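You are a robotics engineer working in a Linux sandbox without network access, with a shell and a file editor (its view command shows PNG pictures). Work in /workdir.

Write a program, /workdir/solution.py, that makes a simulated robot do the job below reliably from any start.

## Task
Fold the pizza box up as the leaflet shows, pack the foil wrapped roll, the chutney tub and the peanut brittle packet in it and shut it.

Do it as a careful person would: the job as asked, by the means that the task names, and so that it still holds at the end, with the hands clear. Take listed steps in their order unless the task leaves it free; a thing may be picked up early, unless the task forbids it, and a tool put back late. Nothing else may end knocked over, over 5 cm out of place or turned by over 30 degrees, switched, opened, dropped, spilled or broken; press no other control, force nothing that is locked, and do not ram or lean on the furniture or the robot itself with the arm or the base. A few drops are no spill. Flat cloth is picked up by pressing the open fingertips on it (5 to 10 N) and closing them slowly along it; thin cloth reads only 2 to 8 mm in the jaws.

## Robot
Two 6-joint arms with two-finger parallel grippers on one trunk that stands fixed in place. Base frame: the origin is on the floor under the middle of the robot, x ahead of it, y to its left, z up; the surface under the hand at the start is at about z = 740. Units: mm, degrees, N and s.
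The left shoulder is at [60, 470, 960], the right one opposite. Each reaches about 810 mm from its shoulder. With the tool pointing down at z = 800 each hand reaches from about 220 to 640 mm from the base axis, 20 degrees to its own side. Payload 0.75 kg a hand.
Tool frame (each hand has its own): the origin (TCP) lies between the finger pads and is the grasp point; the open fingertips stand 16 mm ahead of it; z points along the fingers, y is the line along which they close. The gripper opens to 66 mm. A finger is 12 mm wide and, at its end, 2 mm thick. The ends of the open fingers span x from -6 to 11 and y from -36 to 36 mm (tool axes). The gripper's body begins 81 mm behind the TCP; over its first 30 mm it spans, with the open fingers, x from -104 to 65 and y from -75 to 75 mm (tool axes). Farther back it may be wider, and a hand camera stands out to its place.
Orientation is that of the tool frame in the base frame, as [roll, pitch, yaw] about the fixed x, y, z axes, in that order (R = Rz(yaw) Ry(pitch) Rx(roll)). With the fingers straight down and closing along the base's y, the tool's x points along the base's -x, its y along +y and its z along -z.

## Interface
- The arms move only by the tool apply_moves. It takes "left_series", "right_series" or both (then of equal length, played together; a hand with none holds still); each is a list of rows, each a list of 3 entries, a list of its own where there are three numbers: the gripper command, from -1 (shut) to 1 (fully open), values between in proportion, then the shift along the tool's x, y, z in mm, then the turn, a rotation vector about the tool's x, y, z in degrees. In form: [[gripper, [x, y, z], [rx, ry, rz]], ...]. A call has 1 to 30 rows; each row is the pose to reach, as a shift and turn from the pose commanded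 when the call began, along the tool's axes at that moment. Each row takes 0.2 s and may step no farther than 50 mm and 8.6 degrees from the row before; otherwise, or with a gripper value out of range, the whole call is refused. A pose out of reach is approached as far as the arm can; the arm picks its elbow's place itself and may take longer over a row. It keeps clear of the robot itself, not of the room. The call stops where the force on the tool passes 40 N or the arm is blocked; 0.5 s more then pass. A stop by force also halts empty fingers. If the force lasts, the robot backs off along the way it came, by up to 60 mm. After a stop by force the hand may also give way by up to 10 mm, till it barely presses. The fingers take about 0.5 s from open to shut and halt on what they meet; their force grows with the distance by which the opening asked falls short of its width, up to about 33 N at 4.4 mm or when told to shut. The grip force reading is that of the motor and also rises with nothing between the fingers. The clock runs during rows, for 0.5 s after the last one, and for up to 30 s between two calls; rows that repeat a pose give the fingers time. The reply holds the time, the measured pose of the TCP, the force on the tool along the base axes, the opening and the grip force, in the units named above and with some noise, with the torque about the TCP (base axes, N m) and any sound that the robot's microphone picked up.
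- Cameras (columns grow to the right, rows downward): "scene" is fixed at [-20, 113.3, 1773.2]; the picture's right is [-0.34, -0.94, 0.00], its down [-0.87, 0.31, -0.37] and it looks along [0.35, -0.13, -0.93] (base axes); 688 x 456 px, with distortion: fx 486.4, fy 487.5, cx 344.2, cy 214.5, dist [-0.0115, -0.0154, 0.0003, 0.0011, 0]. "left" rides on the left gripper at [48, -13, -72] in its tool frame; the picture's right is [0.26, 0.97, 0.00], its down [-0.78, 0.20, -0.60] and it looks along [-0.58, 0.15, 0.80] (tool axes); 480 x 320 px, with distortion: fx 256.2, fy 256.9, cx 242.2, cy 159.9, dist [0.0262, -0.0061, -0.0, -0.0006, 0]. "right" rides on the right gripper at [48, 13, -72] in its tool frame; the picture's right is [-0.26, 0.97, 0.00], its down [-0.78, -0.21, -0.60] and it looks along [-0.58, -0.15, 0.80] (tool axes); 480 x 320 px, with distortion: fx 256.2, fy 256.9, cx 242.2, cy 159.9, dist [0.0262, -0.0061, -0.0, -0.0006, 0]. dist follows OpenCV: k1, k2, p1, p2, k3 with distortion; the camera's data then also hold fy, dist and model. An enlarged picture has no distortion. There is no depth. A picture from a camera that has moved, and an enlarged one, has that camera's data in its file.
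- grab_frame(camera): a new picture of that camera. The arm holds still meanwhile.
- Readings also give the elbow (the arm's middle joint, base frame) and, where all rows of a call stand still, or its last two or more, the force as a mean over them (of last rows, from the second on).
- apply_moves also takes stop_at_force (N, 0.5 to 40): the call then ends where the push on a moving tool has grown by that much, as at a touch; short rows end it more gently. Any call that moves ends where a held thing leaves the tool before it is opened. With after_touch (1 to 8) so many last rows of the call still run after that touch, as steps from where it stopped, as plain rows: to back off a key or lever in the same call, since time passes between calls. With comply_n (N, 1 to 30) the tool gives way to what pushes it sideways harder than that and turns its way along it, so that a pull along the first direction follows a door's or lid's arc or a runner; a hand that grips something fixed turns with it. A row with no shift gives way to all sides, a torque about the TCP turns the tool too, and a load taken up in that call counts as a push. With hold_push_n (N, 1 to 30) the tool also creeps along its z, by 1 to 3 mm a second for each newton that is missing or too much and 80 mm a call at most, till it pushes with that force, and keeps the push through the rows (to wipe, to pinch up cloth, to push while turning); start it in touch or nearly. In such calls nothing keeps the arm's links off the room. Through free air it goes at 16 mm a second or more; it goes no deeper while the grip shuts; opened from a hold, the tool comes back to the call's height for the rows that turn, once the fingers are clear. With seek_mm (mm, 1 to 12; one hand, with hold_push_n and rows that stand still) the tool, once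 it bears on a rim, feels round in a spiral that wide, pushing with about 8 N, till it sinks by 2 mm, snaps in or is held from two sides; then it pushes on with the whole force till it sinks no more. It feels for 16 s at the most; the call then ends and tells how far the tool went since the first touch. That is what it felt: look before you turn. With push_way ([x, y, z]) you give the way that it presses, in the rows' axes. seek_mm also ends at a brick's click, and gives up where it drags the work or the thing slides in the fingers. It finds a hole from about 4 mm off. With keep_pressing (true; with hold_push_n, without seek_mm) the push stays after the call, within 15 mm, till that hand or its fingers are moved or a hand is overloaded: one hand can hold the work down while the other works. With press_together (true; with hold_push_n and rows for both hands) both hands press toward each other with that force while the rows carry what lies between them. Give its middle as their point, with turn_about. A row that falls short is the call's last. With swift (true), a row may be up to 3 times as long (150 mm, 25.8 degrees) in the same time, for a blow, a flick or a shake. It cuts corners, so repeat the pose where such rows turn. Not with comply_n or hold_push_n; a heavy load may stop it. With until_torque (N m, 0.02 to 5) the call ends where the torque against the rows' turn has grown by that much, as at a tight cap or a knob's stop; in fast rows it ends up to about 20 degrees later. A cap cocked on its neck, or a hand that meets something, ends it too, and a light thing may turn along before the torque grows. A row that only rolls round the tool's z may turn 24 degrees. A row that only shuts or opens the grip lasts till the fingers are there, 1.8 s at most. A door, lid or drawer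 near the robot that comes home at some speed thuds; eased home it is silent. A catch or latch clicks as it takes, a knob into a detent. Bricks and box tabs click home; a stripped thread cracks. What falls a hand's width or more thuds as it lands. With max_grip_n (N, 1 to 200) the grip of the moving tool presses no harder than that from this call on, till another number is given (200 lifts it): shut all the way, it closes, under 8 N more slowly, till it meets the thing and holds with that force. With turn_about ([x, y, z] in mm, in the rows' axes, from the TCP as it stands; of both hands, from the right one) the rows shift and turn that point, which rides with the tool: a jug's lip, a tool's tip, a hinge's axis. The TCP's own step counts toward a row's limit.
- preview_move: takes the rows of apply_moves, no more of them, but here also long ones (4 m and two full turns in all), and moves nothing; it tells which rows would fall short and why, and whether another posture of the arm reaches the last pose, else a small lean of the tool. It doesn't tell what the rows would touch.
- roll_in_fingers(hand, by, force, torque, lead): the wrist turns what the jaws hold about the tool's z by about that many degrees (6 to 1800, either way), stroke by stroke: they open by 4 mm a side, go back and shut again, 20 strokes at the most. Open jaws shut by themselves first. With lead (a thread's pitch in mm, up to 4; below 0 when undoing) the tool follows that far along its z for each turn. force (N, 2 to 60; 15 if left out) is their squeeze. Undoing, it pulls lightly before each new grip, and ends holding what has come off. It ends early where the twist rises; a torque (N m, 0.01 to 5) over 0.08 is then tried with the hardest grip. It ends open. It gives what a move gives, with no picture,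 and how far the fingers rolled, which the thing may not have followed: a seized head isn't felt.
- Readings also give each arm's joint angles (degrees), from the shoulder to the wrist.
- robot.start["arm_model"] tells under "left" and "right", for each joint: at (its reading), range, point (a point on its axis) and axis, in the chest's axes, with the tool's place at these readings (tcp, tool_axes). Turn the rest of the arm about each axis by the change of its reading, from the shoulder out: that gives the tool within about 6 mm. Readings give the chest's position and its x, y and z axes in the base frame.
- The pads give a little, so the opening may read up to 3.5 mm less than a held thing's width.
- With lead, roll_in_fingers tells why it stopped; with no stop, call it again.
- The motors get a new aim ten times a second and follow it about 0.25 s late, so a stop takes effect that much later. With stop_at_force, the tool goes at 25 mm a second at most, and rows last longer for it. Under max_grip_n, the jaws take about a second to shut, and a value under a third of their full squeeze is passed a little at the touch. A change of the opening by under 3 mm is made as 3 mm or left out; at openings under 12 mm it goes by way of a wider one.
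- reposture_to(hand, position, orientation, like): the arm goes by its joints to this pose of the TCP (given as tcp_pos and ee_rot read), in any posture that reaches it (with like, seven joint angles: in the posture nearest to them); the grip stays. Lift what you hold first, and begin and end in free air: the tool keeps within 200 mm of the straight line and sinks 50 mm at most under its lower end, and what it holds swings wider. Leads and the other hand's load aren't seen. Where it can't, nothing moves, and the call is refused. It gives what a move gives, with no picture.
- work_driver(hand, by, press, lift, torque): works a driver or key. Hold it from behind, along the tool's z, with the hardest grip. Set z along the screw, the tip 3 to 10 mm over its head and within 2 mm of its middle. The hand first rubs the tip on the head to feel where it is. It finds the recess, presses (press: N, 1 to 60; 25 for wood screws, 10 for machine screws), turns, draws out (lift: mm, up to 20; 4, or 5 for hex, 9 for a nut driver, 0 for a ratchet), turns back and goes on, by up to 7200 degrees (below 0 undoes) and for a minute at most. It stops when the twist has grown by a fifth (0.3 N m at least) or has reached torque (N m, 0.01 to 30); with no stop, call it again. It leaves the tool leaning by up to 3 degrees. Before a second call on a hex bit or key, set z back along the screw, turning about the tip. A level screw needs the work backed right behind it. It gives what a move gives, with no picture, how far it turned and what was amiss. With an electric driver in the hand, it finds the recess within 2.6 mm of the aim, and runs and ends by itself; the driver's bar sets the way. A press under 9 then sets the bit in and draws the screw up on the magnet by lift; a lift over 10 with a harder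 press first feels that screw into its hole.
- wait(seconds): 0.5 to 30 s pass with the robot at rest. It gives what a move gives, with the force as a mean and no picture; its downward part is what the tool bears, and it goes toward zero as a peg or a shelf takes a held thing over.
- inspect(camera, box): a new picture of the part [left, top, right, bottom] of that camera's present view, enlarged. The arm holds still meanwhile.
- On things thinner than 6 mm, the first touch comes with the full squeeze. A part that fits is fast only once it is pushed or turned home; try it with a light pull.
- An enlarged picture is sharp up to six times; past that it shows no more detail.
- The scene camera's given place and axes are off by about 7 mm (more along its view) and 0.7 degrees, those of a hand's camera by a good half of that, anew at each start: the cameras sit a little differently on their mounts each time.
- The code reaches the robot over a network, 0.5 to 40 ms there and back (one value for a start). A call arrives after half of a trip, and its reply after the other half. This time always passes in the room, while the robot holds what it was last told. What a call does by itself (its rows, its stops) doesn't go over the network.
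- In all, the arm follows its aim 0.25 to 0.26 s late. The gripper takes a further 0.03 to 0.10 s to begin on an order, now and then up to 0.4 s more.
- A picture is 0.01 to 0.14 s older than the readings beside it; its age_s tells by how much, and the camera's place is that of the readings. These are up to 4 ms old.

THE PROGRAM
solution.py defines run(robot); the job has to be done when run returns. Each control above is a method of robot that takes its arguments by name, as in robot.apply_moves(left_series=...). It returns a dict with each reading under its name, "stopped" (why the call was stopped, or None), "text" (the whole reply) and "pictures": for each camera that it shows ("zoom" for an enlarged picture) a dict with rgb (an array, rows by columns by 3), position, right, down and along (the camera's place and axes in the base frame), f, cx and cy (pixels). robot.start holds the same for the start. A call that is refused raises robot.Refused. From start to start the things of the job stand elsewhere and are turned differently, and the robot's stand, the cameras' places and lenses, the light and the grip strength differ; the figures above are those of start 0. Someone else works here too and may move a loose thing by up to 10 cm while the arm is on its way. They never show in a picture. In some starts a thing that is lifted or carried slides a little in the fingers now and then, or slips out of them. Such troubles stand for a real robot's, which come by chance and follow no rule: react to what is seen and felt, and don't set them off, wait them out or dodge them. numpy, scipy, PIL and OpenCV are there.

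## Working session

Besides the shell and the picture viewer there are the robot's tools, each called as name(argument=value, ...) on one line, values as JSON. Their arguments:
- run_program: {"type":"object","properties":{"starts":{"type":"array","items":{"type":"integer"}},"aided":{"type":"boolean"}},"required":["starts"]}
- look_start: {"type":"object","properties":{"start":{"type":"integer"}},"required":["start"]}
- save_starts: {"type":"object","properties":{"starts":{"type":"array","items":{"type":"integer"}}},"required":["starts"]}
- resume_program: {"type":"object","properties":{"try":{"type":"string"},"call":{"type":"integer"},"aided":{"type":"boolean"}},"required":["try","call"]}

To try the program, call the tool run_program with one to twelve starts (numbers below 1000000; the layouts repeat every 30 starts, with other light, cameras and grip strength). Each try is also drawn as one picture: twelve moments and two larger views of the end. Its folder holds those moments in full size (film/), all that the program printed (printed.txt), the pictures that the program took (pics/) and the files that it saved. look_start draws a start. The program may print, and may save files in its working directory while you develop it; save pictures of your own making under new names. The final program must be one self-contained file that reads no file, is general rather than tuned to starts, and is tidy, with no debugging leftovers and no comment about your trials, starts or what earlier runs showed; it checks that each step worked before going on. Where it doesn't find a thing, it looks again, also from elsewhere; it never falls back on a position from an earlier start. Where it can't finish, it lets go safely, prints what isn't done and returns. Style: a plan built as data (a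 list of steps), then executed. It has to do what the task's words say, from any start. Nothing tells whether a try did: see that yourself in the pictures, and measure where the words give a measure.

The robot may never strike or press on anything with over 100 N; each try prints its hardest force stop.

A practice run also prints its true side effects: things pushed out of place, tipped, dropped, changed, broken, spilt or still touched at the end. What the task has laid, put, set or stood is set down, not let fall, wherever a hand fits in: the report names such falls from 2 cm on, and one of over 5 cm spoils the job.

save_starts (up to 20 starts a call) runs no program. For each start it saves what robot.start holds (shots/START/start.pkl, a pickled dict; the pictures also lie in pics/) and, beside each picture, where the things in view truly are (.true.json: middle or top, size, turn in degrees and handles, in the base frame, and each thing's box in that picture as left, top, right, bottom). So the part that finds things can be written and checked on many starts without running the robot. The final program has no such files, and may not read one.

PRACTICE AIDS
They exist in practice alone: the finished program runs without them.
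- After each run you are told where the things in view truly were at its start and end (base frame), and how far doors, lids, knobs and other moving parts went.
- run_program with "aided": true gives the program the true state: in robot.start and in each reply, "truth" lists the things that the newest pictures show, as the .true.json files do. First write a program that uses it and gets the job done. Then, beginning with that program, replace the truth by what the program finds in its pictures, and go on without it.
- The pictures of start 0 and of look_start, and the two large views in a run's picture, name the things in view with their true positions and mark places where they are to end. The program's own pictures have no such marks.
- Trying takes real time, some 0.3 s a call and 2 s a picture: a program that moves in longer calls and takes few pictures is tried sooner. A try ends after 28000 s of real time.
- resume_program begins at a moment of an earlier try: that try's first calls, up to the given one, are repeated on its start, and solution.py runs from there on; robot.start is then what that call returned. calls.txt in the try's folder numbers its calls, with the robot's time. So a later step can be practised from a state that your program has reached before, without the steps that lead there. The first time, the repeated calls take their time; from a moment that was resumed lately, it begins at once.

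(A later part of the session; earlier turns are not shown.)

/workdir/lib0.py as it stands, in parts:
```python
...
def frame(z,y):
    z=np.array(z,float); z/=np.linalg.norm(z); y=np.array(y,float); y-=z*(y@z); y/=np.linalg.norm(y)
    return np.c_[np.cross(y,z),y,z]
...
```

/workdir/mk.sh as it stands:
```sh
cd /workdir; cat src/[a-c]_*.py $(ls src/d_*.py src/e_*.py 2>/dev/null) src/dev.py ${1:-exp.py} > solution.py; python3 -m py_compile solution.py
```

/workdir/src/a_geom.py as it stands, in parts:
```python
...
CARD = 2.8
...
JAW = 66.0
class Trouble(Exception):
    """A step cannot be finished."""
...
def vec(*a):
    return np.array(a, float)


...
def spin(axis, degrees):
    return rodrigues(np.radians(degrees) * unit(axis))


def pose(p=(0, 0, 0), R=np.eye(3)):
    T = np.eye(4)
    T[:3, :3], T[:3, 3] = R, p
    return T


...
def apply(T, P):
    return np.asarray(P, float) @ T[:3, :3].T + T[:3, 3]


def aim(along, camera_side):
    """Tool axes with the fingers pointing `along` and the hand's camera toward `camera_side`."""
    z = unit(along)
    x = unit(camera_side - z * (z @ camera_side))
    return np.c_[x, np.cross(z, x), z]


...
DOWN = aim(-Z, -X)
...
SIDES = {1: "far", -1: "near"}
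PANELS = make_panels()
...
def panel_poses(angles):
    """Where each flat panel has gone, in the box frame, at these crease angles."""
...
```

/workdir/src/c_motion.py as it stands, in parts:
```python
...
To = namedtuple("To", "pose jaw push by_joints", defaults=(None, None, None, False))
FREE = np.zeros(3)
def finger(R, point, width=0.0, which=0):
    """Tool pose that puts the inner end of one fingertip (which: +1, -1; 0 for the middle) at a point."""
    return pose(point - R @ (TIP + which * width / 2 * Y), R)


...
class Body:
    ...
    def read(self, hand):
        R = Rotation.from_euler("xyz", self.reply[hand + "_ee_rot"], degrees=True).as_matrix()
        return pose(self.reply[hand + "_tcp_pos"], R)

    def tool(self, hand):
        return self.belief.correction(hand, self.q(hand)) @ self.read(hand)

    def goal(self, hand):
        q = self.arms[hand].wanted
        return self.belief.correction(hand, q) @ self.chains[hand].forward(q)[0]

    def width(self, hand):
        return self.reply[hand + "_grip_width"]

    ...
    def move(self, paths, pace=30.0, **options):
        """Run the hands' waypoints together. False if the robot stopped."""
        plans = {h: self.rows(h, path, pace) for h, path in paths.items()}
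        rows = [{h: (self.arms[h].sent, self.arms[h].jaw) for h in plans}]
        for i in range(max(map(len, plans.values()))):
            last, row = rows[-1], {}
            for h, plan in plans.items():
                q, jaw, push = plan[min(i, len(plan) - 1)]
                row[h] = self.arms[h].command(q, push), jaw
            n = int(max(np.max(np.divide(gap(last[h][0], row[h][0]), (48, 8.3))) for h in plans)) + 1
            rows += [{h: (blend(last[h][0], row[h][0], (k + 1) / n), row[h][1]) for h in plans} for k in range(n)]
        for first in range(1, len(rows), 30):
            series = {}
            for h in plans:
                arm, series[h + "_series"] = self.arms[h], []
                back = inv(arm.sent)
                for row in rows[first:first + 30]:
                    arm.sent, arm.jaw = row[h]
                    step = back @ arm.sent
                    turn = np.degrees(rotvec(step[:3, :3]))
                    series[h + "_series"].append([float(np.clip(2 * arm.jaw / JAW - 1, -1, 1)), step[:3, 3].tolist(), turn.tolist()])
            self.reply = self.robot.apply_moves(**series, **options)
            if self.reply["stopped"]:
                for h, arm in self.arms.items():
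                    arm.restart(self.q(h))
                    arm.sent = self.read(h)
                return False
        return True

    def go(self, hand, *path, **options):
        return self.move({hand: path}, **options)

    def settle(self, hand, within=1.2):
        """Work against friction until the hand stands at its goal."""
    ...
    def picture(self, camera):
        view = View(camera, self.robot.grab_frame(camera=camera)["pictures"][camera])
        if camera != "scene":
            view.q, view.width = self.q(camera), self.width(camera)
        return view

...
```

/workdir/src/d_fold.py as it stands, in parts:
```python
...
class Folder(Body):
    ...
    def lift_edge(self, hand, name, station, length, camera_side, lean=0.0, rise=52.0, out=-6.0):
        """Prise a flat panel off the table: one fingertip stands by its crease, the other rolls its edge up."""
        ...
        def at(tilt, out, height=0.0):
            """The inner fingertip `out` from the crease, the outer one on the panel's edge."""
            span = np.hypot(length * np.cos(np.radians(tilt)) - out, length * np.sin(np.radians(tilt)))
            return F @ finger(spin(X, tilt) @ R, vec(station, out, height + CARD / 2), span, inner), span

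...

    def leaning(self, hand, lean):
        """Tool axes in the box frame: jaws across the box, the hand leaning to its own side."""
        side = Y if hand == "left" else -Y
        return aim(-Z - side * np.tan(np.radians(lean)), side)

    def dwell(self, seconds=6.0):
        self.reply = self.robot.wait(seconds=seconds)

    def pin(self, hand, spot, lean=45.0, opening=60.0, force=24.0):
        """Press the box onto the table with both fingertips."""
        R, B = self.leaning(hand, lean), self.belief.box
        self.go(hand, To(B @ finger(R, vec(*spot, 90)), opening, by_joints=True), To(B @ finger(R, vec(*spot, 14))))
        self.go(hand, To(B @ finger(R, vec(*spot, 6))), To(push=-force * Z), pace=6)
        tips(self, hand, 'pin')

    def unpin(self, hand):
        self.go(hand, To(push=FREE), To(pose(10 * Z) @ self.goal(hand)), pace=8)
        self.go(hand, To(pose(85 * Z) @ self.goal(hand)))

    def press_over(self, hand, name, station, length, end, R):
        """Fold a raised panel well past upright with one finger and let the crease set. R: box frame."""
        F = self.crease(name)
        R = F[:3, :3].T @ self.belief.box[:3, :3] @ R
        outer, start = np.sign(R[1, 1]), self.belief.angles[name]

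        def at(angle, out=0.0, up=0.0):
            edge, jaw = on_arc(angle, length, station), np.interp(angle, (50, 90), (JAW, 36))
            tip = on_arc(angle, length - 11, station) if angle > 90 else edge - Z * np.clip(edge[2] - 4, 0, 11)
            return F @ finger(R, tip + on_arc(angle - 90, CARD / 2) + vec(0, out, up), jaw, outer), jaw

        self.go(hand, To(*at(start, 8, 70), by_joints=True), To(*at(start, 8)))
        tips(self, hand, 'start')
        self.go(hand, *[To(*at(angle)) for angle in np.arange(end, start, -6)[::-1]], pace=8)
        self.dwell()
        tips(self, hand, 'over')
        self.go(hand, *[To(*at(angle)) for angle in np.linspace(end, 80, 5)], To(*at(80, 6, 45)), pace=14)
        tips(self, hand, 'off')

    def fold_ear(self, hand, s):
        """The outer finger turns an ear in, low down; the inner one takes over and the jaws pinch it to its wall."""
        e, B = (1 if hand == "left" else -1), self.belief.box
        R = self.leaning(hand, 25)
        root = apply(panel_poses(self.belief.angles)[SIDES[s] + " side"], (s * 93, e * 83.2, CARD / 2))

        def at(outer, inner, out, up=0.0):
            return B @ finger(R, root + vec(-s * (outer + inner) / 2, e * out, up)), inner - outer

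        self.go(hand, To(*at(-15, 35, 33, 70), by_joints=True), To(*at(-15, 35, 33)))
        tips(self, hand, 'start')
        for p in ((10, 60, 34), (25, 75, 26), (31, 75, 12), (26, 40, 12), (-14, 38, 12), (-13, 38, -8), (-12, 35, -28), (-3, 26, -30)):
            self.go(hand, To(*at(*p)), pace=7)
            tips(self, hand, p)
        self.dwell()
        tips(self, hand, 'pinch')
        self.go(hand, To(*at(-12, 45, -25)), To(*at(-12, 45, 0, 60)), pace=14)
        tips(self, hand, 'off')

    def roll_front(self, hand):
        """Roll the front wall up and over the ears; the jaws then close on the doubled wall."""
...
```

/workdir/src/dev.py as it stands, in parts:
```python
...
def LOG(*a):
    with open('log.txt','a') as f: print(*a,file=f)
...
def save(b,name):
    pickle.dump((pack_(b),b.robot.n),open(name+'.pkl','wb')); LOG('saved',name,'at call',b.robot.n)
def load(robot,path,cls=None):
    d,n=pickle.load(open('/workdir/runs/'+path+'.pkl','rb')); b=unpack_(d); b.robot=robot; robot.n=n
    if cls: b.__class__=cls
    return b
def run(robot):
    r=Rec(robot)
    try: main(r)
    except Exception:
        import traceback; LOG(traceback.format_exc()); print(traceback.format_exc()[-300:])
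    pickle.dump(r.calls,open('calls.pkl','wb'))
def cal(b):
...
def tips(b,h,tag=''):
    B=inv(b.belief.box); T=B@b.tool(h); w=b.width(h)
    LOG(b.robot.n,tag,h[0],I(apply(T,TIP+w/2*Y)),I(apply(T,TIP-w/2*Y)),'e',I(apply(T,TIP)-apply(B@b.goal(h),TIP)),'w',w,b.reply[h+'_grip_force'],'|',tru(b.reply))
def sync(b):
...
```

```bash
cd /workdir && python3 - <<'E'
import pickle,numpy as np
c=pickle.load(open('runs/027_start28/calls.pkl','rb'))
for i,(n,kw,r) in enumerate(c[:26]): print(99+i,r['left_contact_force'],round(np.linalg.norm(r['left_contact_force'])),r['right_contact_force'],r['right_grip_force'])
E
cat src/d_fold.py | sed -n 1,50p
```

```text
99 [8.0, -8.8, -9.2] 15 [-0.5, 0.7, -1.9] 0.1
100 [0.8, -2.1, -6.2] 7 [0.4, 0.9, -1.1] 0.2
101 [-4.9, 8.5, 6.1] 12 [-0.3, 0.7, -1.1] 0.0
102 [-1.6, 2.7, 23.2] 23 [0.6, 0.7, -1.2] 0.2
103 [0.1, 1.1, 22.3] 22 [-5.9, -3.8, 4.3] 0.0
104 [-0.2, 1.4, 20.6] 21 [3.4, -1.3, 8.3] 1.0
105 [-3.3, 4.4, 21.6] 22 [2.5, 0.2, 7.5] 0.9
106 [-4.0, 4.2, 22.0] 23 [-1.9, -0.3, -8.4] 0.1
107 [-3.6, 3.6, 22.3] 23 [2.8, 1.6, 3.9] 0.0
108 [-3.6, 4.1, 23.0] 24 [12.2, 4.1, -7.0] 0.5
109 [-3.8, 3.5, 22.1] 23 [12.1, 4.3, -7.1] 1.0
110 [-3.6, 4.1, 21.7] 22 [-7.8, -6.2, 5.3] 0.3
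111 [-2.4, 3.5, 22.7] 23 [-16.2, -6.6, 5.9] 2.9
112 [-2.2, 2.7, 22.9] 23 [-10.2, -4.9, 3.1] 0.0
113 [-2.2, 2.1, 23.1] 23 [-9.9, -7.3, 4.3] 0.0
114 [-2.3, 3.8, 24.4] 25 [-10.8, -14.7, 3.3] 0.1
115 [-2.6, 2.8, 23.2] 24 [-6.8, -7.3, 3.5] 1.1
116 [-2.0, 2.9, 22.7] 23 [-3.6, -4.8, 2.9] 0.8
117 [-1.9, 3.2, 21.2] 22 [8.3, 5.2, -6.3] 0.1
118 [-1.5, 3.4, 22.7] 23 [2.6, 1.3, 3.6] 0.1
119 [-1.7, 1.5, 21.8] 22 [-8.3, -3.2, 3.8] 0.5
120 [-1.8, 1.7, 22.2] 22 [-9.2, -4.5, 3.8] 1.2
121 [-2.0, 2.4, 21.8] 22 [-5.7, -5.3, 2.4] 0.3
122 [-2.7, 2.5, 2.8] 5 [-7.8, -4.6, 3.0] 0.0
123 [-1.3, 2.4, 2.4] 4 [7.8, 4.2, -7.0] 0.1
124 [-0.6, 1.6, 1.8] 2 [-5.7, -6.2, 5.5] 0.1

# ---------------------------------------------------------------- folding

def on_arc(angle, radius, station=0.0):
    """Point on a panel folded by this angle, in its crease's frame."""
    return vec(station, radius * np.cos(np.radians(angle)), radius * np.sin(np.radians(angle)))


class Folder(Body):
    def crease(self, name, angles=None):
        """Frame of a crease: x along it, y out to the unfolded panel's edge, z the way the panel rises."""
        parent, point, axis, _ = PANELS[name]
        local = pose(vec(*point, CARD / 2), np.c_[axis, np.cross(Z, axis), Z])
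        return self.belief.box @ panel_poses(angles or self.belief.angles)[parent] @ local

    def lift_edge(self, hand, name, station, length, camera_side, lean=0.0, rise=52.0, out=-6.0):
        """Prise a flat panel off the table: one fingertip stands by its crease, the other rolls its edge up."""
        F = self.crease(name)
        R = spin(Y, lean) @ aim(-Z, X * np.sign(F[:3, 0] @ camera_side))
        inner = -np.sign(R[1, 1])

        def at(tilt, out, height=0.0):
            """The inner fingertip `out` from the crease, the outer one on the panel's edge."""
            span = np.hypot(length * np.cos(np.radians(tilt)) - out, length * np.sin(np.radians(tilt)))
            return F @ finger(spin(X, tilt) @ R, vec(station, out, height + CARD / 2), span, inner), span

        def slant():
            return np.degrees(np.arcsin(-inner * self.tool(hand)[2, 1]))

        level = -2.4
        over = pose(F[:3, 1] * 3.5)
        self.go(hand, To(over @ at(level, out, 70)[0], length + 13, by_joints=True), To(over @ at(level, out, 8)[0]))
        self.settle(hand)
        self.go(hand, To(over @ at(level, out)[0]), To(push=-7 * Z), pace=6)
        tips(self, hand, 'touch')
        self.go(hand, To(*at(level, out)), To(), To(push=-24 * Z - 5 * F[:3, 1]), pace=6)
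        tips(self, hand, 'press')
        for _ in range(3):
            if abs(slant() + 2.4) < 0.35:
                break
            level -= slant() + 2.4
            self.go(hand, To(at(level, out)[0]))
            tips(self, hand, 'tilt')
        self.go(hand, To(jaw=0), max_grip_n=10)
        tips(self, hand, 'shut')
        for tilt in (12, 24, rise):
            self.go(hand, To(at(tilt, out)[0]), pace=6)
            tips(self, hand, tilt)
        self.go(hand, To(push=FREE), To(at(rise, -5, 4)[0], JAW), To(), To(at(rise, -25, 40)[0]), To(at(0, -10, 70)[0]), max_grip_n=200)
        tips(self, hand, 'off')
```

```bash
cd /workdir && python3 - <<'E'
s=open('src/d_fold.py').read()
a=s.index("        for p in ((10, 60, 34)"); b=s.index("        self.dwell()\n        tips(self, hand, 'pinch')")
s=s[:a]+'''        for ps in (((10, 60, 34), (25, 75, 26), (32, 78, 12), (32, 78, -6)), ((26, 41, -6),), ((26, 41, 12), (-14, 39, 12)),
                   ((-13, 39, -8), (-12, 35, -28), (-3, 26, -30))):
            self.go(hand, *[To(*at(*p)) for p in ps], pace=7)
            tips(self, hand, ps[-1])
'''+s[b:]
s=s.replace("self.go(hand, To(jaw=0), max_grip_n=10)","self.go(hand, To(jaw=0), max_grip_n=10)")
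open('src/d_fold.py','w').write(s)
s=open('src/c_motion.py').read()
s=s.replace('''                    arm.sent = self.read(h)
                return False
        return True
''','''                    arm.sent = self.read(h)
                raise Trouble(self.reply["stopped"])
''').replace('''"""Run the hands' waypoints together. False if the robot stopped."""''','''"""Run the hands' waypoints together."""''').replace("        return self.move({hand: path}, **options)","        self.move({hand: path}, **options)")
open('src/c_motion.py','w').write(s)
s=open('src/dev.py').read()
s=s.replace("LOG(traceback.format_exc()); print(traceback.format_exc()[-300:])","LOG('\\n'.join(l for l in traceback.format_exc().split('\\n') if l.startswith('  File') or not l.startswith(' ')))")
open('src/dev.py','w').write(s)
E
cat > exp.py <<'E'
def main(robot):
    b=load(robot,'027_start28/sides'); bel=b.belief; sync(b); h='right'
    for s in (1,-1): b.fold_ear(h,s); sync(b)
    b.unpin('left'); b.go('left',To(pose(100*Y)@b.goal('left'))); b.pin('right',(0,-40),force=20); sync(b)
    for s in (1,-1): b.fold_ear('left',s); sync(b)
    b.picture('scene'); b.picture('left')
    save(b,'ears')
    b.unpin('right'); b.go('right',To(pose(-150*Y)@b.goal('right')))
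    b.lift_edge('left','inner',0,47.7,-X,lean=-25,rise=38,out=-2); sync(b)
    save(b,'inner')
    b.pin('right',(0,-30),force=20); sync(b)
    b.roll_front('left')
    b.picture('scene'); b.picture('left'); b.picture('right')
    save(b,'front')
E
sh mk.sh
```

```text
(no output)
```

resume_program(try="027_start28", call=106, aided=true)

```text
start 28: the program ran to its end; ended at 398 s after 19 calls; force stops 1, the hardest at 40 N; side effects: snack box right back ear is still touched; snack box left back ear is still touched; picture: runs/028_start28/film.png
truly, at the start (base frame, mm): pizza box middle [367.0, -97.0, 741.0], turned -177.0 degrees; foil wrapped roll middle [512.0, 101.0, 752.0], turned -179.0 degrees; pizza box inside top [367.0, -99.0, 743.0], turned -177.0 degrees; chutney tub middle [312.0, 158.0, 752.0], turned 116.0 degrees; peanut brittle packet middle [435.0, 197.0, 749.0], turned -162.0 degrees; pizza box right side middle [260.0, -103.0, 741.0], turned to -0.0 degrees (shut 90.0, open 0.0); pizza box back wall middle [374.0, -209.0, 741.0], turned to -0.0 degrees (shut 90.0, open 0.0); pizza box right back ear middle [267.0, -215.0, 741.0], turned to 0.0 degrees (shut 90.0, open 0.0); pizza box front wall middle [361.0, 15.0, 741.0], turned to -0.0 degrees (shut 90.0, open 0.0); pizza box left side middle [474.0, -91.0, 741.0], turned to -0.0 degrees (shut 90.0, open 0.0); pizza box right front ear middle [254.0, 9.0, 741.0], turned to -0.0 degrees (shut 90.0, open 0.0); pizza box wall top middle [359.0, 44.0, 741.0], turned to -0.0 degrees (shut 90.0, open 0.0); pizza box left back ear middle [480.0, -202.0, 741.0], turned to 0.0 degrees (shut 90.0, open 0.0); pizza box inner wall middle [357.0, 73.0, 741.0],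 turned to -0.0 degrees (shut 90.0, open 0.0); pizza box lid middle [380.0, -316.0, 741.0], turned to 0.0 degrees (shut 90.0, open 0.0); pizza box left front ear middle [467.0, 22.0, 741.0], turned to -0.0 degrees (shut 90.0, open 0.0)
truly, at the end (base frame, mm): pizza box middle [373.0, -90.0, 741.0], turned -177.0 degrees; foil wrapped roll middle [512.0, 101.0, 752.0], turned -179.0 degrees; pizza box inside top [373.0, -91.0, 743.0], turned -177.0 degrees; chutney tub middle [312.0, 158.0, 752.0], turned 116.0 degrees; peanut brittle packet middle [435.0, 197.0, 749.0], turned -162.0 degrees; pizza box right back ear middle [325.0, -183.0, 766.0], turned to 75.5 degrees (shut 90.0, open 0.0); pizza box left back ear middle [441.0, -181.0, 773.0], turned to 67.5 degrees (shut 90.0, open 0.0); pizza box back wall middle [379.0, -202.0, 742.0], turned to 0.4 degrees (shut 90.0, open 0.0); pizza box left side middle [462.0, -85.0, 766.0], turned to 73.3 degrees (shut 90.0, open 0.0); pizza box right side middle [293.0, -94.0, 767.0], turned to 91.4 degrees (shut 90.0, open 0.0); pizza box wall top middle [367.0, 51.0, 742.0], turned to -0.1 degrees (shut 90.0, open 0.0); pizza box inner wall middle [365.0, 80.0, 742.0], turned to -0.1 degrees (shut 90.0, open 0.0); pizza box right front ear middle [287.0, 19.0, 767.0], turned to -0.6 degrees (shut 90.0, open 0.0); pizza box front wall middle [368.0, 22.0, 742.0], turned to 0.1 degrees (shut 90.0, open 0.0); pizza box left front ear middle [457.0, 27.0, 766.0], turned to -0.9 degrees (shut 90.0, open 0.0); pizza box lid middle [384.0, -309.0, 742.0], turned to -0.4 degrees (shut 90.0, open 0.0)
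truly, parts that move: pizza box right side turns from 90 (shut) to 0 (open) degrees: -0 at the start, -0 to 91.4 on the way, 91.4 at the end; pizza box back wall turns from 90 (shut) to 0 (open) degrees: -0 at the start, -0 to 0.4 on the way, 0.4 at the end; pizza box right back ear turns from 90 (shut) to 0 (open) degrees: 0 at the start, -0.6 to 146.4 on the way, 75.5 at the end; pizza box front wall turns from 90 (shut) to 0 (open) degrees: -0 at the start, -0 to 0.2 on the way, 0.1 at the end; pizza box left side turns from 90 (shut) to 0 (open) degrees: -0 at the start, -0 to 136.6 on the way, 73.3 at the end; pizza box right front ear turns from 90 (shut) to 0 (open) degrees: -0 at the start, -0.6 to -0 on the way, -0.6 at the end; pizza box wall top turns from 90 (shut) to 0 (open) degrees: -0 at the start, -0.1 to -0 on the way, -0.1 at the end; pizza box left back ear turns from 90 (shut) to 0 (open) degrees: 0 at the start, -4.1 to 116.2 on the way, 67.5 at the end
```

```bash
cd /workdir && cat $(ls -d runs/* | tail -1)/log.txt | cut -c1-200
```

```text
107 start r 47,-117,14 98,-117,14 e -1,-1,1 w 50.4 0.2 | 367,-95,741 0 t0 ns=82 fs=80 nfe=-1 ffe=-1 fbe=-1
108 (32, 78, -6) r 3,-79,14 51,-79,14 e -1,-2,1 w 47.5 0.0 | 367,-95,741 0 t0 ns=82 fs=79 nfe=-1 ffe=-1 nbe=-1 fbe=110
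109 (26, 41, -6) r 39,-78,14 55,-78,13 e -3,-1,1 w 15.1 0.2 | 367,-95,741 0 t0 ns=82 fs=77 nfe=-1 ffe=-1 nbe=-1 fbe=114
110 (-14, 39, 12) r 41,-97,14 95,-97,13 e -3,-2,1 w 53.5 0.1 | 367,-95,741 0 t0 ns=82 fs=73 nfe=-1 ffe=-1 fbe=81
111 (-3, 26, -30) r 72,-79,12 101,-81,11 e 15,-27,-1 w 29.4 0.3 | 370,-94,741 1 t0 ns=82 fs=69 nfe=-1 ffe=-1 fbe=116
112 pinch r 72,-79,12 102,-80,11 e 15,-26,-1 w 29.6 0.7 | 370,-94,741 2 t0 ns=82 fs=70 nfe=-1 ffe=-1 fbe=116
113 off r 38,-84,73 95,-84,72 e 0,-1,0 w 56.7 0.0 | 371,-94,741 2 t0 ns=82 fs=80 nfe=-1 ffe=-1 nbe=-1 fbe=68
114 start r -101,-115,16 -50,-115,15 e -2,1,3 w 50.6 0.1 | 371,-94,741 2 t0 ns=82 fs=80 nfe=-1 ffe=-1 nbe=-1
115 (32, 78, -6) r -51,-80,12 -6,-80,12 e 0,-3,-1 w 44.7 0.0 | 371,-94,741 2 t0 ns=81 fs=80 nfe=-1 ffe=-1 nbe=109 fbe=68
116 (26, 41, -6) r -55,-79,14 -41,-79,14 e 2,-2,1 w 14.7 0.1 | 371,-94,741 2 t0 ns=78 fs=80 nfe=-1 ffe=-1 nbe=112 fbe=68
117 (-14, 39, 12) r -98,-95,13 -46,-95,13 e -1,0,0 w 52.5 0.0 | 371,-94,741 2 t0 ns=78 fs=80 nfe=-1 ffe=-1 nbe=81 fbe=68
118 (-3, 26, -30) r -85,-55,14 -58,-55,13 e 0,-2,1 w 26.7 0.1 | 371,-94,741 2 t0 ns=83 fs=80 nfe=-1 ffe=-1 nbe=146 fbe=68
119 pinch r -86,-53,14 -57,-53,14 e 0,0,1 w 28.8 0.0 | 371,-94,741 2 t0 ns=82 fs=80 nfe=-1 ffe=-1 nbe=146 fbe=68
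120 off r -94,-83,74 -37,-83,74 e 1,0,1 w 56.7 0.0 | 371,-94,741 2 t0 ns=76 fs=80 nfe=-1 ffe=-1 nbe=85 fbe=68
STOP 125 stopped in row 6 (right hand): the force on the tool passed its limit at 40 N (the readings are from after the stop); the commanded pose is now the measured one
Traceback (most recent call last):
  File "solution.py", line 844, in run
  File "solution.py", line 874, in main
  File "solution.py", line 719, in pin
  File "solution.py", line 631, in go
  File "solution.py", line 628, in move
<run_path>.Trouble: stopped in row 6 (right hand): the force on the tool passed its limit at 40 N (the readings are from after the stop); the commanded pose is now the measured one
```

```bash
cd /workdir
python3 - <<'E'
s=open('src/d_fold.py').read()
s=s.replace("""((26, 41, 12), (-14, 39, 12)),
                   ((-13, 39, -8), (-12, 35, -28), (-3, 26, -30))):""","""((26, 41, 12), (-25, 40, 12)),
                   ((-25, 40, -8), (-22, 35, -28), (-3, 25, -30))):""")
s=s.replace("To(*at(-12, 45, -25)), To(*at(-12, 45, 0, 60))","To(*at(-20, 44, -25)), To(*at(-20, 44, 8)), To(*at(-20, 44, 8, 60))")
s=s.replace('''    def leaning(self, hand, lean):''','''    def leaning(self, hand, lean, camera_out=True):''').replace("np.tan(np.radians(lean)), side)\n\n    def dwell","np.tan(np.radians(lean)), side if camera_out else -side)\n\n    def dwell")
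s=s.replace("def pin(self, hand, spot, lean=45.0, opening=60.0, force=24.0):","def pin(self, hand, spot, lean=45.0, opening=60.0, force=18.0):").replace("R, B = self.leaning(hand, lean), self.belief.box","R, B = self.leaning(hand, lean, lean > 30), self.belief.box")
open('src/d_fold.py','w').write(s)
E
cat > exp.py <<'E'
def main(robot):
    b=load(robot,'027_start28/sides'); bel=b.belief; sync(b); h='right'
    for s in (1,-1): b.fold_ear(h,s); sync(b)
    b.unpin('left'); b.go('left',To(pose(100*Y)@b.goal('left'))); b.pin('right',(0,-28),20); sync(b)
    for s in (1,-1): b.fold_ear('left',s); sync(b)
    b.picture('scene'); b.picture('left')
    save(b,'ears')
    b.unpin('right'); b.go('right',To(pose(-150*Y)@b.goal('right')))
    b.lift_edge('left','inner',0,47.7,-X,lean=-25,rise=38,out=-2); sync(b)
    save(b,'inner')
    b.go('left',To(pose(60*Y)@b.goal('left')))
    b.pin('right',(0,-28),20); sync(b)
    b.roll_front('left')
    b.picture('scene'); b.picture('left'); b.picture('right')
    save(b,'front')
E
sh mk.sh
```

```text
(no output)
```

resume_program(try="027_start28", call=106, aided=true)

```text
start 28: the program ran to its end; ended at 506 s after 69 calls; force stops 0; side effects: snack box is still touched; snack box inner is still touched; picture: runs/029_start28/film.png
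truly, at the start (base frame, mm): pizza box middle [367.0, -97.0, 741.0], turned -177.0 degrees; foil wrapped roll middle [512.0, 101.0, 752.0], turned -179.0 degrees; pizza box inside top [367.0, -99.0, 743.0], turned -177.0 degrees; chutney tub middle [312.0, 158.0, 752.0], turned 116.0 degrees; peanut brittle packet middle [435.0, 197.0, 749.0], turned -162.0 degrees; pizza box right side middle [260.0, -103.0, 741.0], turned to -0.0 degrees (shut 90.0, open 0.0); pizza box back wall middle [374.0, -209.0, 741.0], turned to -0.0 degrees (shut 90.0, open 0.0); pizza box right back ear middle [267.0, -215.0, 741.0], turned to 0.0 degrees (shut 90.0, open 0.0); pizza box front wall middle [361.0, 15.0, 741.0], turned to -0.0 degrees (shut 90.0, open 0.0); pizza box left side middle [474.0, -91.0, 741.0], turned to -0.0 degrees (shut 90.0, open 0.0); pizza box right front ear middle [254.0, 9.0, 741.0], turned to -0.0 degrees (shut 90.0, open 0.0); pizza box wall top middle [359.0, 44.0, 741.0], turned to -0.0 degrees (shut 90.0, open 0.0); pizza box left back ear middle [480.0, -202.0, 741.0], turned to 0.0 degrees (shut 90.0, open 0.0); pizza box inner wall middle [357.0, 73.0, 741.0], turned to -0.0 degrees (shut 90.0, open 0.0); pizza box lid middle [380.0, -316.0, 741.0], turned to 0.0 degrees (shut 90.0, open 0.0); pizza box left front ear middle [467.0, 22.0, 741.0], turned to -0.0 degrees (shut 90.0, open 0.0)
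truly, at the end (base frame, mm): pizza box middle [360.0, -107.0, 741.0], turned 178.0 degrees; foil wrapped roll middle [512.0, 101.0, 752.0], turned -179.0 degrees; pizza box inside top [360.0, -108.0, 743.0], turned 178.0 degrees; chutney tub middle [312.0, 158.0, 752.0], turned 116.0 degrees; peanut brittle packet middle [435.0, 197.0, 749.0], turned -162.0 degrees; pizza box inner wall middle [362.0, -22.0, 818.0], turned to 33.2 degrees (shut 90.0, open 0.0); pizza box wall top middle [363.0, -7.0, 794.0], turned to 18.6 degrees (shut 90.0, open 0.0); pizza box back wall middle [357.0, -219.0, 741.0], turned to 0.1 degrees (shut 90.0, open 0.0); pizza box right back ear middle [291.0, -190.0, 776.0], turned to 85.5 degrees (shut 90.0, open 0.0); pizza box front wall middle [363.0, -14.0, 766.0], turned to 75.0 degrees (shut 90.0, open 0.0); pizza box right side middle [268.0, -104.0, 765.0], turned to 65.9 degrees (shut 90.0, open 0.0); pizza box right front ear middle [297.0, -21.0, 777.0], turned to 88.6 degrees (shut 90.0, open 0.0); pizza box left back ear middle [428.0, -208.0, 775.0], turned to 56.2 degrees (shut 90.0, open 0.0); pizza box left side middle [452.0, -109.0, 765.0], turned to 64.7 degrees (shut 90.0, open 0.0); pizza box lid middle [353.0, -326.0, 742.0], turned to -0.1 degrees (shut 90.0, open 0.0); pizza box right lid wing middle [256.0, -326.0, 742.0], turned to 0.0 degrees (shut 90.0, open 0.0)
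truly, parts that move: pizza box right side turns from 90 (shut) to 0 (open) degrees: -0 at the start, -0 to 82.4 on the way, 65.9 at the end; pizza box back wall turns from 90 (shut) to 0 (open) degrees: -0 at the start, -0 to 0.1 on the way, 0.1 at the end; pizza box right back ear turns from 90 (shut) to 0 (open) degrees: 0 at the start, -0.6 to 146.8 on the way, 85.5 at the end; pizza box front wall turns from 90 (shut) to 0 (open) degrees: -0 at the start, -0.2 to 99.6 on the way, 75 at the end; pizza box left side turns from 90 (shut) to 0 (open) degrees: -0 at the start, -0 to 84.7 on the way, 64.7 at the end; pizza box right front ear turns from 90 (shut) to 0 (open) degrees: -0 at the start, -0.6 to 148.9 on the way, 88.6 at the end; pizza box wall top turns from 90 (shut) to 0 (open) degrees: -0 at the start, -2.5 to 22.6 on the way, 18.6 at the end; pizza box left back ear turns from 90 (shut) to 0 (open) degrees: 0 at the start, -0.9 to 113.6 on the way, 56.2 at the end
```

```bash
cd /workdir && cat $(ls -d runs/* | tail -1)/log.txt | cut -c1-200
```

```text
107 start r 47,-116,15 98,-116,14 e -1,0,2 w 50.4 0.2 | 367,-95,741 0 t0 ns=82 fs=80 nfe=-1 ffe=-1 fbe=-1
108 (32, 78, -6) r 3,-79,14 51,-79,14 e -1,-2,1 w 47.5 0.0 | 367,-95,741 0 t0 ns=82 fs=78 nfe=-1 ffe=-1 nbe=-1 fbe=109
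109 (26, 41, -6) r 40,-78,13 55,-78,13 e -3,-1,1 w 15.3 0.0 | 367,-95,741 0 t0 ns=82 fs=77 nfe=-1 ffe=-1 nbe=-1 fbe=114
110 (-25, 40, 12) r 40,-95,14 105,-95,13 e -3,0,1 w 64.9 0.0 | 367,-95,741 0 t0 ns=82 fs=76 nfe=-1 ffe=-1 fbe=58
111 (-3, 25, -30) r 59,-55,13 87,-55,12 e 0,-2,0 w 28.1 0.7 | 367,-95,741 0 t0 ns=82 fs=84 nfe=-1 ffe=-1 nbe=-1 fbe=56
112 pinch r 58,-55,13 86,-55,13 e -1,-2,1 w 28.1 0.5 | 367,-95,741 0 t0 ns=82 fs=85 nfe=-1 ffe=-1 nbe=-1 fbe=56
113 off r 39,-93,73 103,-93,72 e -1,-1,0 w 64.0 0.0 | 367,-95,741 0 t0 ns=82 fs=80 nfe=-1 ffe=-1 fbe=56
114 start r -99,-116,17 -50,-116,17 e -1,0,4 w 49.1 0.0 | 367,-95,741 0 t0 ns=82 fs=80 nfe=-1 ffe=-1 nbe=-1
115 (32, 78, -6) r -53,-78,15 -7,-78,14 e -2,-1,2 w 46.2 0.0 | 367,-95,741 0 t0 ns=80 fs=80 nfe=-1 ffe=-1 nbe=114 fbe=56
116 (26, 41, -6) r -56,-78,15 -40,-78,15 e 2,-1,2 w 15.3 0.1 | 367,-95,741 0 t0 ns=77 fs=80 nfe=-1 ffe=-1 nbe=115 fbe=56
117 (-25, 40, 12) r -109,-95,13 -44,-95,13 e -1,0,0 w 65.3 0.1 | 367,-95,741 0 t0 ns=77 fs=80 nfe=-1 ffe=-1 nbe=83 fbe=56
118 (-3, 25, -30) r -88,-55,14 -59,-56,14 e -1,-2,1 w 28.6 0.2 | 367,-95,741 0 t0 ns=80 fs=80 nfe=-1 ffe=-1 nbe=147 fbe=56
119 pinch r -87,-54,14 -58,-54,14 e -1,-1,1 w 28.3 0.4 | 367,-95,741 0 t0 ns=81 fs=80 nfe=-1 ffe=-1 nbe=147 fbe=56
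120 off r -105,-91,73 -40,-91,73 e -1,0,0 w 64.5 0.1 | 367,-95,741 0 t0 ns=80 fs=80 nfe=-1 ffe=-1 nbe=86 fbe=56
126 pin r 25,-28,3 -36,-29,3 e -5,0,-3 w 61.1 0.1 | 367,-96,741 0 t0 ns=80 fs=80 nfe=-1 ffe=-1 nbe=86 fbe=56
127 start l 94,113,9 43,114,9 e -5,-3,-4 w 51.0 0.0 | 367,-96,741 0 t0 ns=80 fs=80 nfe=-1 ffe=-1 nbe=86 fbe=56
128 (32, 78, -6) l 50,76,10 4,76,10 e -1,-2,-3 w 45.4 0.1 | 367,-96,741 0 t0 ns=80 fs=79 nfe=-1 ffe=111 nbe=86 fbe=56
129 (26, 41, -6) l 52,73,9 37,73,9 e -5,-4,-4 w 15.1 0.0 | 367,-96,741 0 t0 ns=80 fs=77 nfe=-1 ffe=118 nbe=86 fbe=56
130 (-25, 40, 12) l 106,91,11 41,92,11 e -3,-3,-2 w 64.9 0.0 | 368,-96,741 0 t0 ns=80 fs=68 nfe=-1 ffe=58 nbe=86 fbe=56
131 (-3, 25, -30) l 87,53,15 59,53,15 e 1,0,2 w 27.9 0.1 | 368,-96,741 0 t0 ns=80 fs=82 nfe=-1 ffe=57 nbe=86 fbe=56
132 pinch l 87,52,16 59,52,16 e 1,-1,4 w 27.9 0.9 | 368,-96,741 0 t0 ns=80 fs=83 nfe=-1 ffe=57 nbe=86 fbe=56
133 off l 103,89,71 39,89,72 e -1,-3,-1 w 64.0 0.0 | 368,-96,741 0 t0 ns=80 fs=80 nfe=-1 ffe=57 nbe=86 fbe=56
134 start l -52,114,11 -101,114,12 e -3,-2,-1 w 48.9 0.2 | 368,-96,741 0 t0 ns=80 fs=80 nfe=-1 ffe=57 nbe=86 fbe=56
135 (32, 78, -6) l -6,77,10 -52,77,10 e 0,0,-3 w 46.2 0.2 | 368,-96,741 0 t0 ns=82 fs=80 nfe=112 ffe=57 nbe=86 fbe=56
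136 (26, 41, -6) l -41,77,9 -56,77,9 e 2,0,-4 w 14.9 0.0 | 368,-96,741 0 t0 ns=79 fs=80 nfe=115 ffe=57 nbe=86 fbe=56
137 (-25, 40, 12) l -43,94,10 -108,94,10 e 0,-1,-3 w 65.1 0.3 | 368,-96,741 0 t0 ns=77 fs=80 nfe=81 ffe=57 nbe=86 fbe=56
138 (-3, 25, -30) l -61,52,9 -89,52,9 e -2,-1,-4 w 27.9 0.5 | 368,-96,741 0 t0 ns=80 fs=80 nfe=149 ffe=57 nbe=86 fbe=56
139 pinch l -60,51,9 -88,51,9 e -1,-2,-4 w 27.9 0.3 | 368,-96,741 0 t0 ns=81 fs=80 nfe=149 ffe=57 nbe=86 fbe=56
140 off l -41,90,69 -105,90,69 e -1,-2,-4 w 64.0 0.1 | 368,-96,741 0 t0 ns=76 fs=80 nfe=87 ffe=57 nbe=86 fbe=56
saved ears at call 142
150 touch l 0,199,1 0,138,4 e 0,-2,1 w 61.1 0.9 | 368,-95,741 0 t0 nfe=87 ffe=57 nbe=86 fbe=56
151 press l 0,192,1 0,142,4 e 0,0,1 w 50.2 3.3 | 368,-94,742 0 t0 nfe=87 ffe=57 nbe=86 fbe=56
152 shut l 0,192,1 0,142,4 e 0,0,1 w 50.0 9.0 | 368,-94,742 0 t0 nfe=87 ffe=57 nbe=86 fbe=56
153 12 l 0,189,14 0,141,4 e 0,-2,1 w 49.6 8.4 | 369,-95,742 0 t0 top=4 inner=10 nfe=87 ffe=57 nbe=86 fbe=56
154 24 l 0,186,24 1,140,4 e 1,-2,1 w 49.4 9.3 | 369,-95,741 0 t0 top=9 inner=18 nfe=87 ffe=57 nbe=86 fbe=56
155 38 l 4,177,33 6,142,7 e 5,-2,2 w 43.3 8.9 | 365,-98,741 -2 t0 top=11 inner=28 nfe=101 ffe=57 nbe=86 fbe=56
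156 off l -2,196,74 -1,130,74 e -2,0,1 w 65.9 0.1 | 354,-100,741 -1 t0 inner=10 nfe=87 ffe=57 nbe=86 fbe=56
saved inner at call 156
159 pin r 25,-29,3 -36,-30,4 e -5,-1,-3 w 61.5 0.9 | 354,-100,741 -1 t0 ns=82 fs=80 inner=10 nfe=87 ffe=57 nbe=86 fbe=56
161 under l 7,186,-1 7,186,-1 e 7,12,-3 w 0.0 25.6 | 359,-106,741 -2 t0 ns=82 fs=80 top=-2 inner=6 nfe=87 ffe=57 nbe=86 fbe=56
162 (0, 0, 25) l 8,184,9 8,184,9 e 8,11,-2 w 0.0 24.9 | 360,-106,741 -2 t0 ns=82 fs=80 top=1 inner=15 nfe=87 ffe=57 nbe=86 fbe=56
163 (25, 10, 30) l 8,161,53 8,161,53 e 8,8,0 w 0.0 25.6 | 360,-107,741 -2 t0 ns=82 fs=80 front=13 top=14 inner=32 nfe=87 ffe=57 nbe=86 fbe=56
164 (50, 20, 35) l 6,123,78 6,123,78 e 6,6,1 w 0.0 26.5 | 360,-106,741 -2 t0 ns=82 fs=72 front=33 top=16 inner=47 nfe=87 ffe=61 nbe=86 fbe=56
165 (75, 30, 38) l 4,107,51 4,76,83 e 4,0,5 w 44.5 0.9 | 359,-106,741 -2 t0 ns=82 fs=68 front=63 top=17 inner=54 nfe=87 ffe=77 nbe=86 fbe=56
166 (88, 42, 45) l 3,85,50 3,51,75 e 3,-4,12 w 41.8 0.4 | 359,-106,741 -2 t0 ns=82 fs=68 front=85 top=14 inner=55 nfe=89 ffe=94 nbe=86 fbe=56
167 (90, 55, 55) l 3,79,51 3,41,70 e 3,-10,20 w 41.8 0.2 | 359,-106,741 -2 t0 ns=82 fs=70 front=92 top=14 inner=57 nfe=102 ffe=107 nbe=86 fbe=56
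168 (90, 67, 67) l 3,74,52 3,40,63 e 3,-15,25 w 35.1 8.6 | 359,-106,741 -2 t0 ns=79 fs=73 front=96 top=13 inner=62 nfe=136 ffe=116 nbe=86 fbe=56
169 (90, 80, 80) l 4,71,56 4,49,60 e 4,-17,33 w 22.7 8.0 | 360,-106,741 -2 t0 ns=78 fs=74 front=97 top=15 inner=62 nfe=136 ffe=119 nbe=86 fbe=56
170 shut l 4,64,58 4,64,58 e 4,-18,35 w 0.0 26.0 | 360,-107,741 -2 t0 ns=73 fs=70 front=99 top=23 inner=48 nfe=135 ffe=127 nbe=86 fbe=56
172 off l 0,99,92 0,69,92 e 0,2,0 w 30.0 0.1 | 360,-107,741 -2 t0 ns=66 fs=65 front=75 top=19 inner=33 nfe=89 ffe=82 nbe=86 fbe=56
saved front at call 175
```

```bash
cd /workdir
cat > src/d_fold.py <<'E'

# ---------------------------------------------------------------- folding

def polar(angle, radius=1.0):
    """Point on a panel folded by this angle, in its crease's frame."""
    return vec(0, radius * np.cos(np.radians(angle)), radius * np.sin(np.radians(angle)))


class Folder(Body):
    def crease(self, name, station):
        """Frame at a point of a crease: x along it, y out to the unfolded panel's edge, z the way the panel rises."""
        parent, point, axis, _ = PANELS[name]
        local = pose(vec(*point, CARD / 2) + station * np.abs(axis), np.c_[axis, np.cross(Z, axis), Z])
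        return self.belief.box @ panel_poses(self.belief.angles)[parent] @ local

    def straddle(self, name, station, camera_side, lean=0.0):
        """Gives the tool poses at which the jaws span a crease with the inner fingertip on the card behind it."""
        F = self.crease(name, station)
        side = np.sign(F[:3, 0] @ camera_side)
        R = spin(Y, -side * lean) @ aim(-Z, side * X)

        def at(tilt, stance, jaw, height=0.0):
            return F @ finger(spin(X, tilt) @ R, vec(0, -stance, height + CARD / 2), jaw, -np.sign(R[1, 1]))
        return at, F[:3, 1]

    def dwell(self, seconds=6.0):
        self.reply = self.robot.wait(seconds=seconds)

    def prise(self, hand, name, station, length, camera_side, lean=0.0, rise=46.0, stance=6.0):
        """Lift a flat panel off the table: one fingertip stands by its crease, the other rolls its edge up."""
        at, outward = self.straddle(name, station, camera_side, lean)

        def span(tilt):
            return np.linalg.norm(polar(tilt, length) + stance * Y)

        def slant():
            across = self.tool(hand)[:3, 1]
            return np.degrees(np.arcsin(across[2] * np.sign(across @ outward)))

        level, wide = -2.4, min(JAW, span(0) + 7)
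        self.go(hand, To(at(level, stance, wide, 70), wide, by_joints=True), To(at(level, stance, wide, 8)))
        self.settle(hand)
        self.go(hand, To(at(level, stance, wide)), To(push=-7 * Z), pace=6)
        self.go(hand, To(at(level, stance, span(0)), span(0)), To(), To(push=-24 * Z - 5 * outward), pace=6)
        tips(self, hand, 'press')
        for _ in range(3):
            if abs(slant() + 2.4) < 0.35:
                break
            level -= slant() + 2.4
            self.go(hand, To(at(level, stance, span(0))))
        self.go(hand, To(jaw=0), max_grip_n=10)
        tips(self, hand, 'shut')
        for tilt in (12, 24, 35, rise):
            self.go(hand, To(at(tilt, stance, span(tilt))), pace=6)
            tips(self, hand, tilt)
            if self.width(hand) < span(tilt) - 9:
                break
        else:
            self.dwell(4)
        self.arms[hand].jaw = self.width(hand)
        self.go(hand, To(push=-8 * Z), To(at(15, stance, wide), wide, FREE), To(at(5, stance, JAW, 12), JAW), pace=10)
        self.go(hand, To(at(0, stance, JAW, 60)))
        tips(self, hand, 'off')

    def fold_over(self, hand, name, station, length, camera_side, stance, last_tilt):
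        """Fold a raised panel far past upright: one fingertip pins the card, the other closes over the panel."""
        at, _ = self.straddle(name, station, camera_side)
        start = self.belief.angles[name]

        def stage(angle):
            tilt = np.interp(angle, (start, start + 35, 90, 140), (0, 20, 25, last_tilt))
            jaw = (polar(angle, length) + stance * Y) @ polar(tilt) - 1
            return To(at(tilt, stance, jaw), jaw)

        self.go(hand, To(at(0, stance, JAW, 70), JAW, by_joints=True), To(at(0, stance, JAW, 8)))
        self.settle(hand)
        self.go(hand, To(at(0, stance, JAW)), To(push=-16 * Z), pace=6)
        tips(self, hand, 'press')
        for angles in np.array_split(np.arange(start, 116, 8), 4):
            self.go(hand, *map(stage, angles), pace=6, max_grip_n=12)
            tips(self, hand, int(angles[-1]))
        self.go(hand, To(at(last_tilt, stance, 14), 14), To(at(last_tilt, stance, 9), 0), pace=6)
        self.dwell()
        tips(self, hand, 'over')
        self.go(hand, To(at(10, stance, 44), 44, -5 * Z), To(at(0, stance, 50, 10), 50, FREE), pace=10)
        self.go(hand, To(at(0, stance, 50, 75)))
        tips(self, hand, 'off')

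    def leaning(self, hand, lean, camera_out=True):
        """Tool axes in the box frame: jaws across the box, the hand leaning to its own side."""
        side = Y if hand == "left" else -Y
        return aim(-Z - side * np.tan(np.radians(lean)), side if camera_out else -side)

    def pin(self, hand, spot, lean=45.0, opening=60.0, force=18.0):
        """Press the box onto the table with both fingertips."""
        R, B = self.leaning(hand, lean, lean > 30), self.belief.box
        self.go(hand, To(B @ finger(R, vec(*spot, 90)), opening, by_joints=True), To(B @ finger(R, vec(*spot, 14))))
        self.go(hand, To(B @ finger(R, vec(*spot, 6))), To(push=-force * Z), pace=6)
        tips(self, hand, 'pin')

    def unpin(self, hand):
        self.go(hand, To(push=FREE), To(pose(10 * Z) @ self.goal(hand)), pace=8)
        self.go(hand, To(pose(85 * Z) @ self.goal(hand)))

    def fold_ear(self, hand, s):
        """The outer finger turns an ear in, low down; the inner one takes over and the jaws pinch it to its wall."""
        e, B = (1 if hand == "left" else -1), self.belief.box
        R = self.leaning(hand, 25)
        root = apply(panel_poses(self.belief.angles)[SIDES[s] + " side"], (s * 94, e * 83.2, CARD / 2))

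        def at(outer, inner, out, up=0.0):
            return To(B @ finger(R, root + vec(-s * (outer + inner) / 2, e * out, up)), inner - outer)

        self.go(hand, at(-15, 35, 33, 70)._replace(by_joints=True), at(-15, 35, 33))
        self.go(hand, at(10, 60, 34), at(25, 75, 26), at(31, 78, 12), at(29, 78, -6), at(19, 34, -6), pace=7)
        self.go(hand, at(18, 33, 12), at(-22, 33, 12), pace=4)
        tips(self, hand, 'swap')
        self.go(hand, at(-23, 38, -8), at(-22, 35, -28), at(-3, 25, -30), pace=7)
        self.dwell()
        tips(self, hand, 'pinch')
        self.go(hand, at(-20, 44, -25), at(-20, 44, 8), at(-20, 44, 8, 60), pace=14)

    def roll_front(self, hand):
        """Roll the front wall up and over the ears; the jaws then close on the doubled wall."""
        B = self.belief.box

        def at(point, tilt, jaw=0.0):
            return To(B @ finger(spin(X, -tilt) @ DOWN, point, jaw, -1), jaw)

        def on_wall(front, top, inner):
            return apply(panel_poses(dict(front=front, top=top, inner=inner))["inner"], (0, 176, -1.5))

        def spanning(angles, outer):
            """The inner fingertip on the inner wall, the outer one at this y and z."""
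            across = vec(0, *outer) - on_wall(*angles)
            return at(on_wall(*angles), np.degrees(np.arctan2(-across[2], across[1])), np.linalg.norm(across))

        self.go(hand, at(vec(0, 204, 60), 30)._replace(by_joints=True), at(vec(0, 204, 8), 30))
        self.settle(hand)
        self.go(hand, at(vec(0, 204, 3), 30), To(push=-2 * Z), To(), at(vec(0, 176, 3), 30), pace=6)
        tips(self, hand, 'under')
        self.go(hand, at(on_wall(0, 2, 30), 30)._replace(push=FREE), at(on_wall(20, 14, 38), 35), at(on_wall(40, 16, 45), 45), pace=8)
        tips(self, hand, 'rise')
        for angles, outer in (((55, 17, 50), (142, 38)), ((75, 20, 58), (112, 35)), ((88, 28, 72), (90, 33)),
                              ((90, 45, 90), (88, 28)), ((90, 60, 105), (88, 25))):
            self.go(hand, spanning(angles, outer), pace=8)
            tips(self, hand, angles)
        self.go(hand, at(vec(0, 78.4, 22), 0, 10)._replace(jaw=0), To(), To(), max_grip_n=30)
        tips(self, hand, 'shut')
        self.dwell(2)
        self.go(hand, To(jaw=30), To(), To(pose(70 * Z) @ self.goal(hand)))
        tips(self, hand, 'off')
E
cat > exp.py <<'E'
def main(robot):
    b=load(robot,'015_start28/cal',Folder); bel=b.belief; h='right'
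    b.go('left',To(pose(100*Y)@b.goal('left')))
    def look(): b.picture('scene'); sync(b)
    sync(b)
    b.prise(h,'near side',0,50.5,-Y); look()
    b.fold_over(h,'near side',0,50.5,-Y,14,35); look()
    b.prise(h,'far side',-40,50.5,-Y); look()
    b.fold_over(h,'far side',-40,50.5,-Y,14,35); look()
    save(b,'sides')
E
sh mk.sh; ls runs/015_start28/*.pkl; python3 - <<'E'
import pickle
d,n=pickle.load(open('/workdir/runs/015_start28/cal.pkl','rb')); print(d[1],n,d[2].keys())
E
```

```text
runs/015_start28/cal.pkl
runs/015_start28/calls.pkl
runs/015_start28/far.pkl
runs/015_start28/near.pkl
Folder 21 dict_keys(['reply', 'chains', 'arms', 'belief', 'overview'])
```

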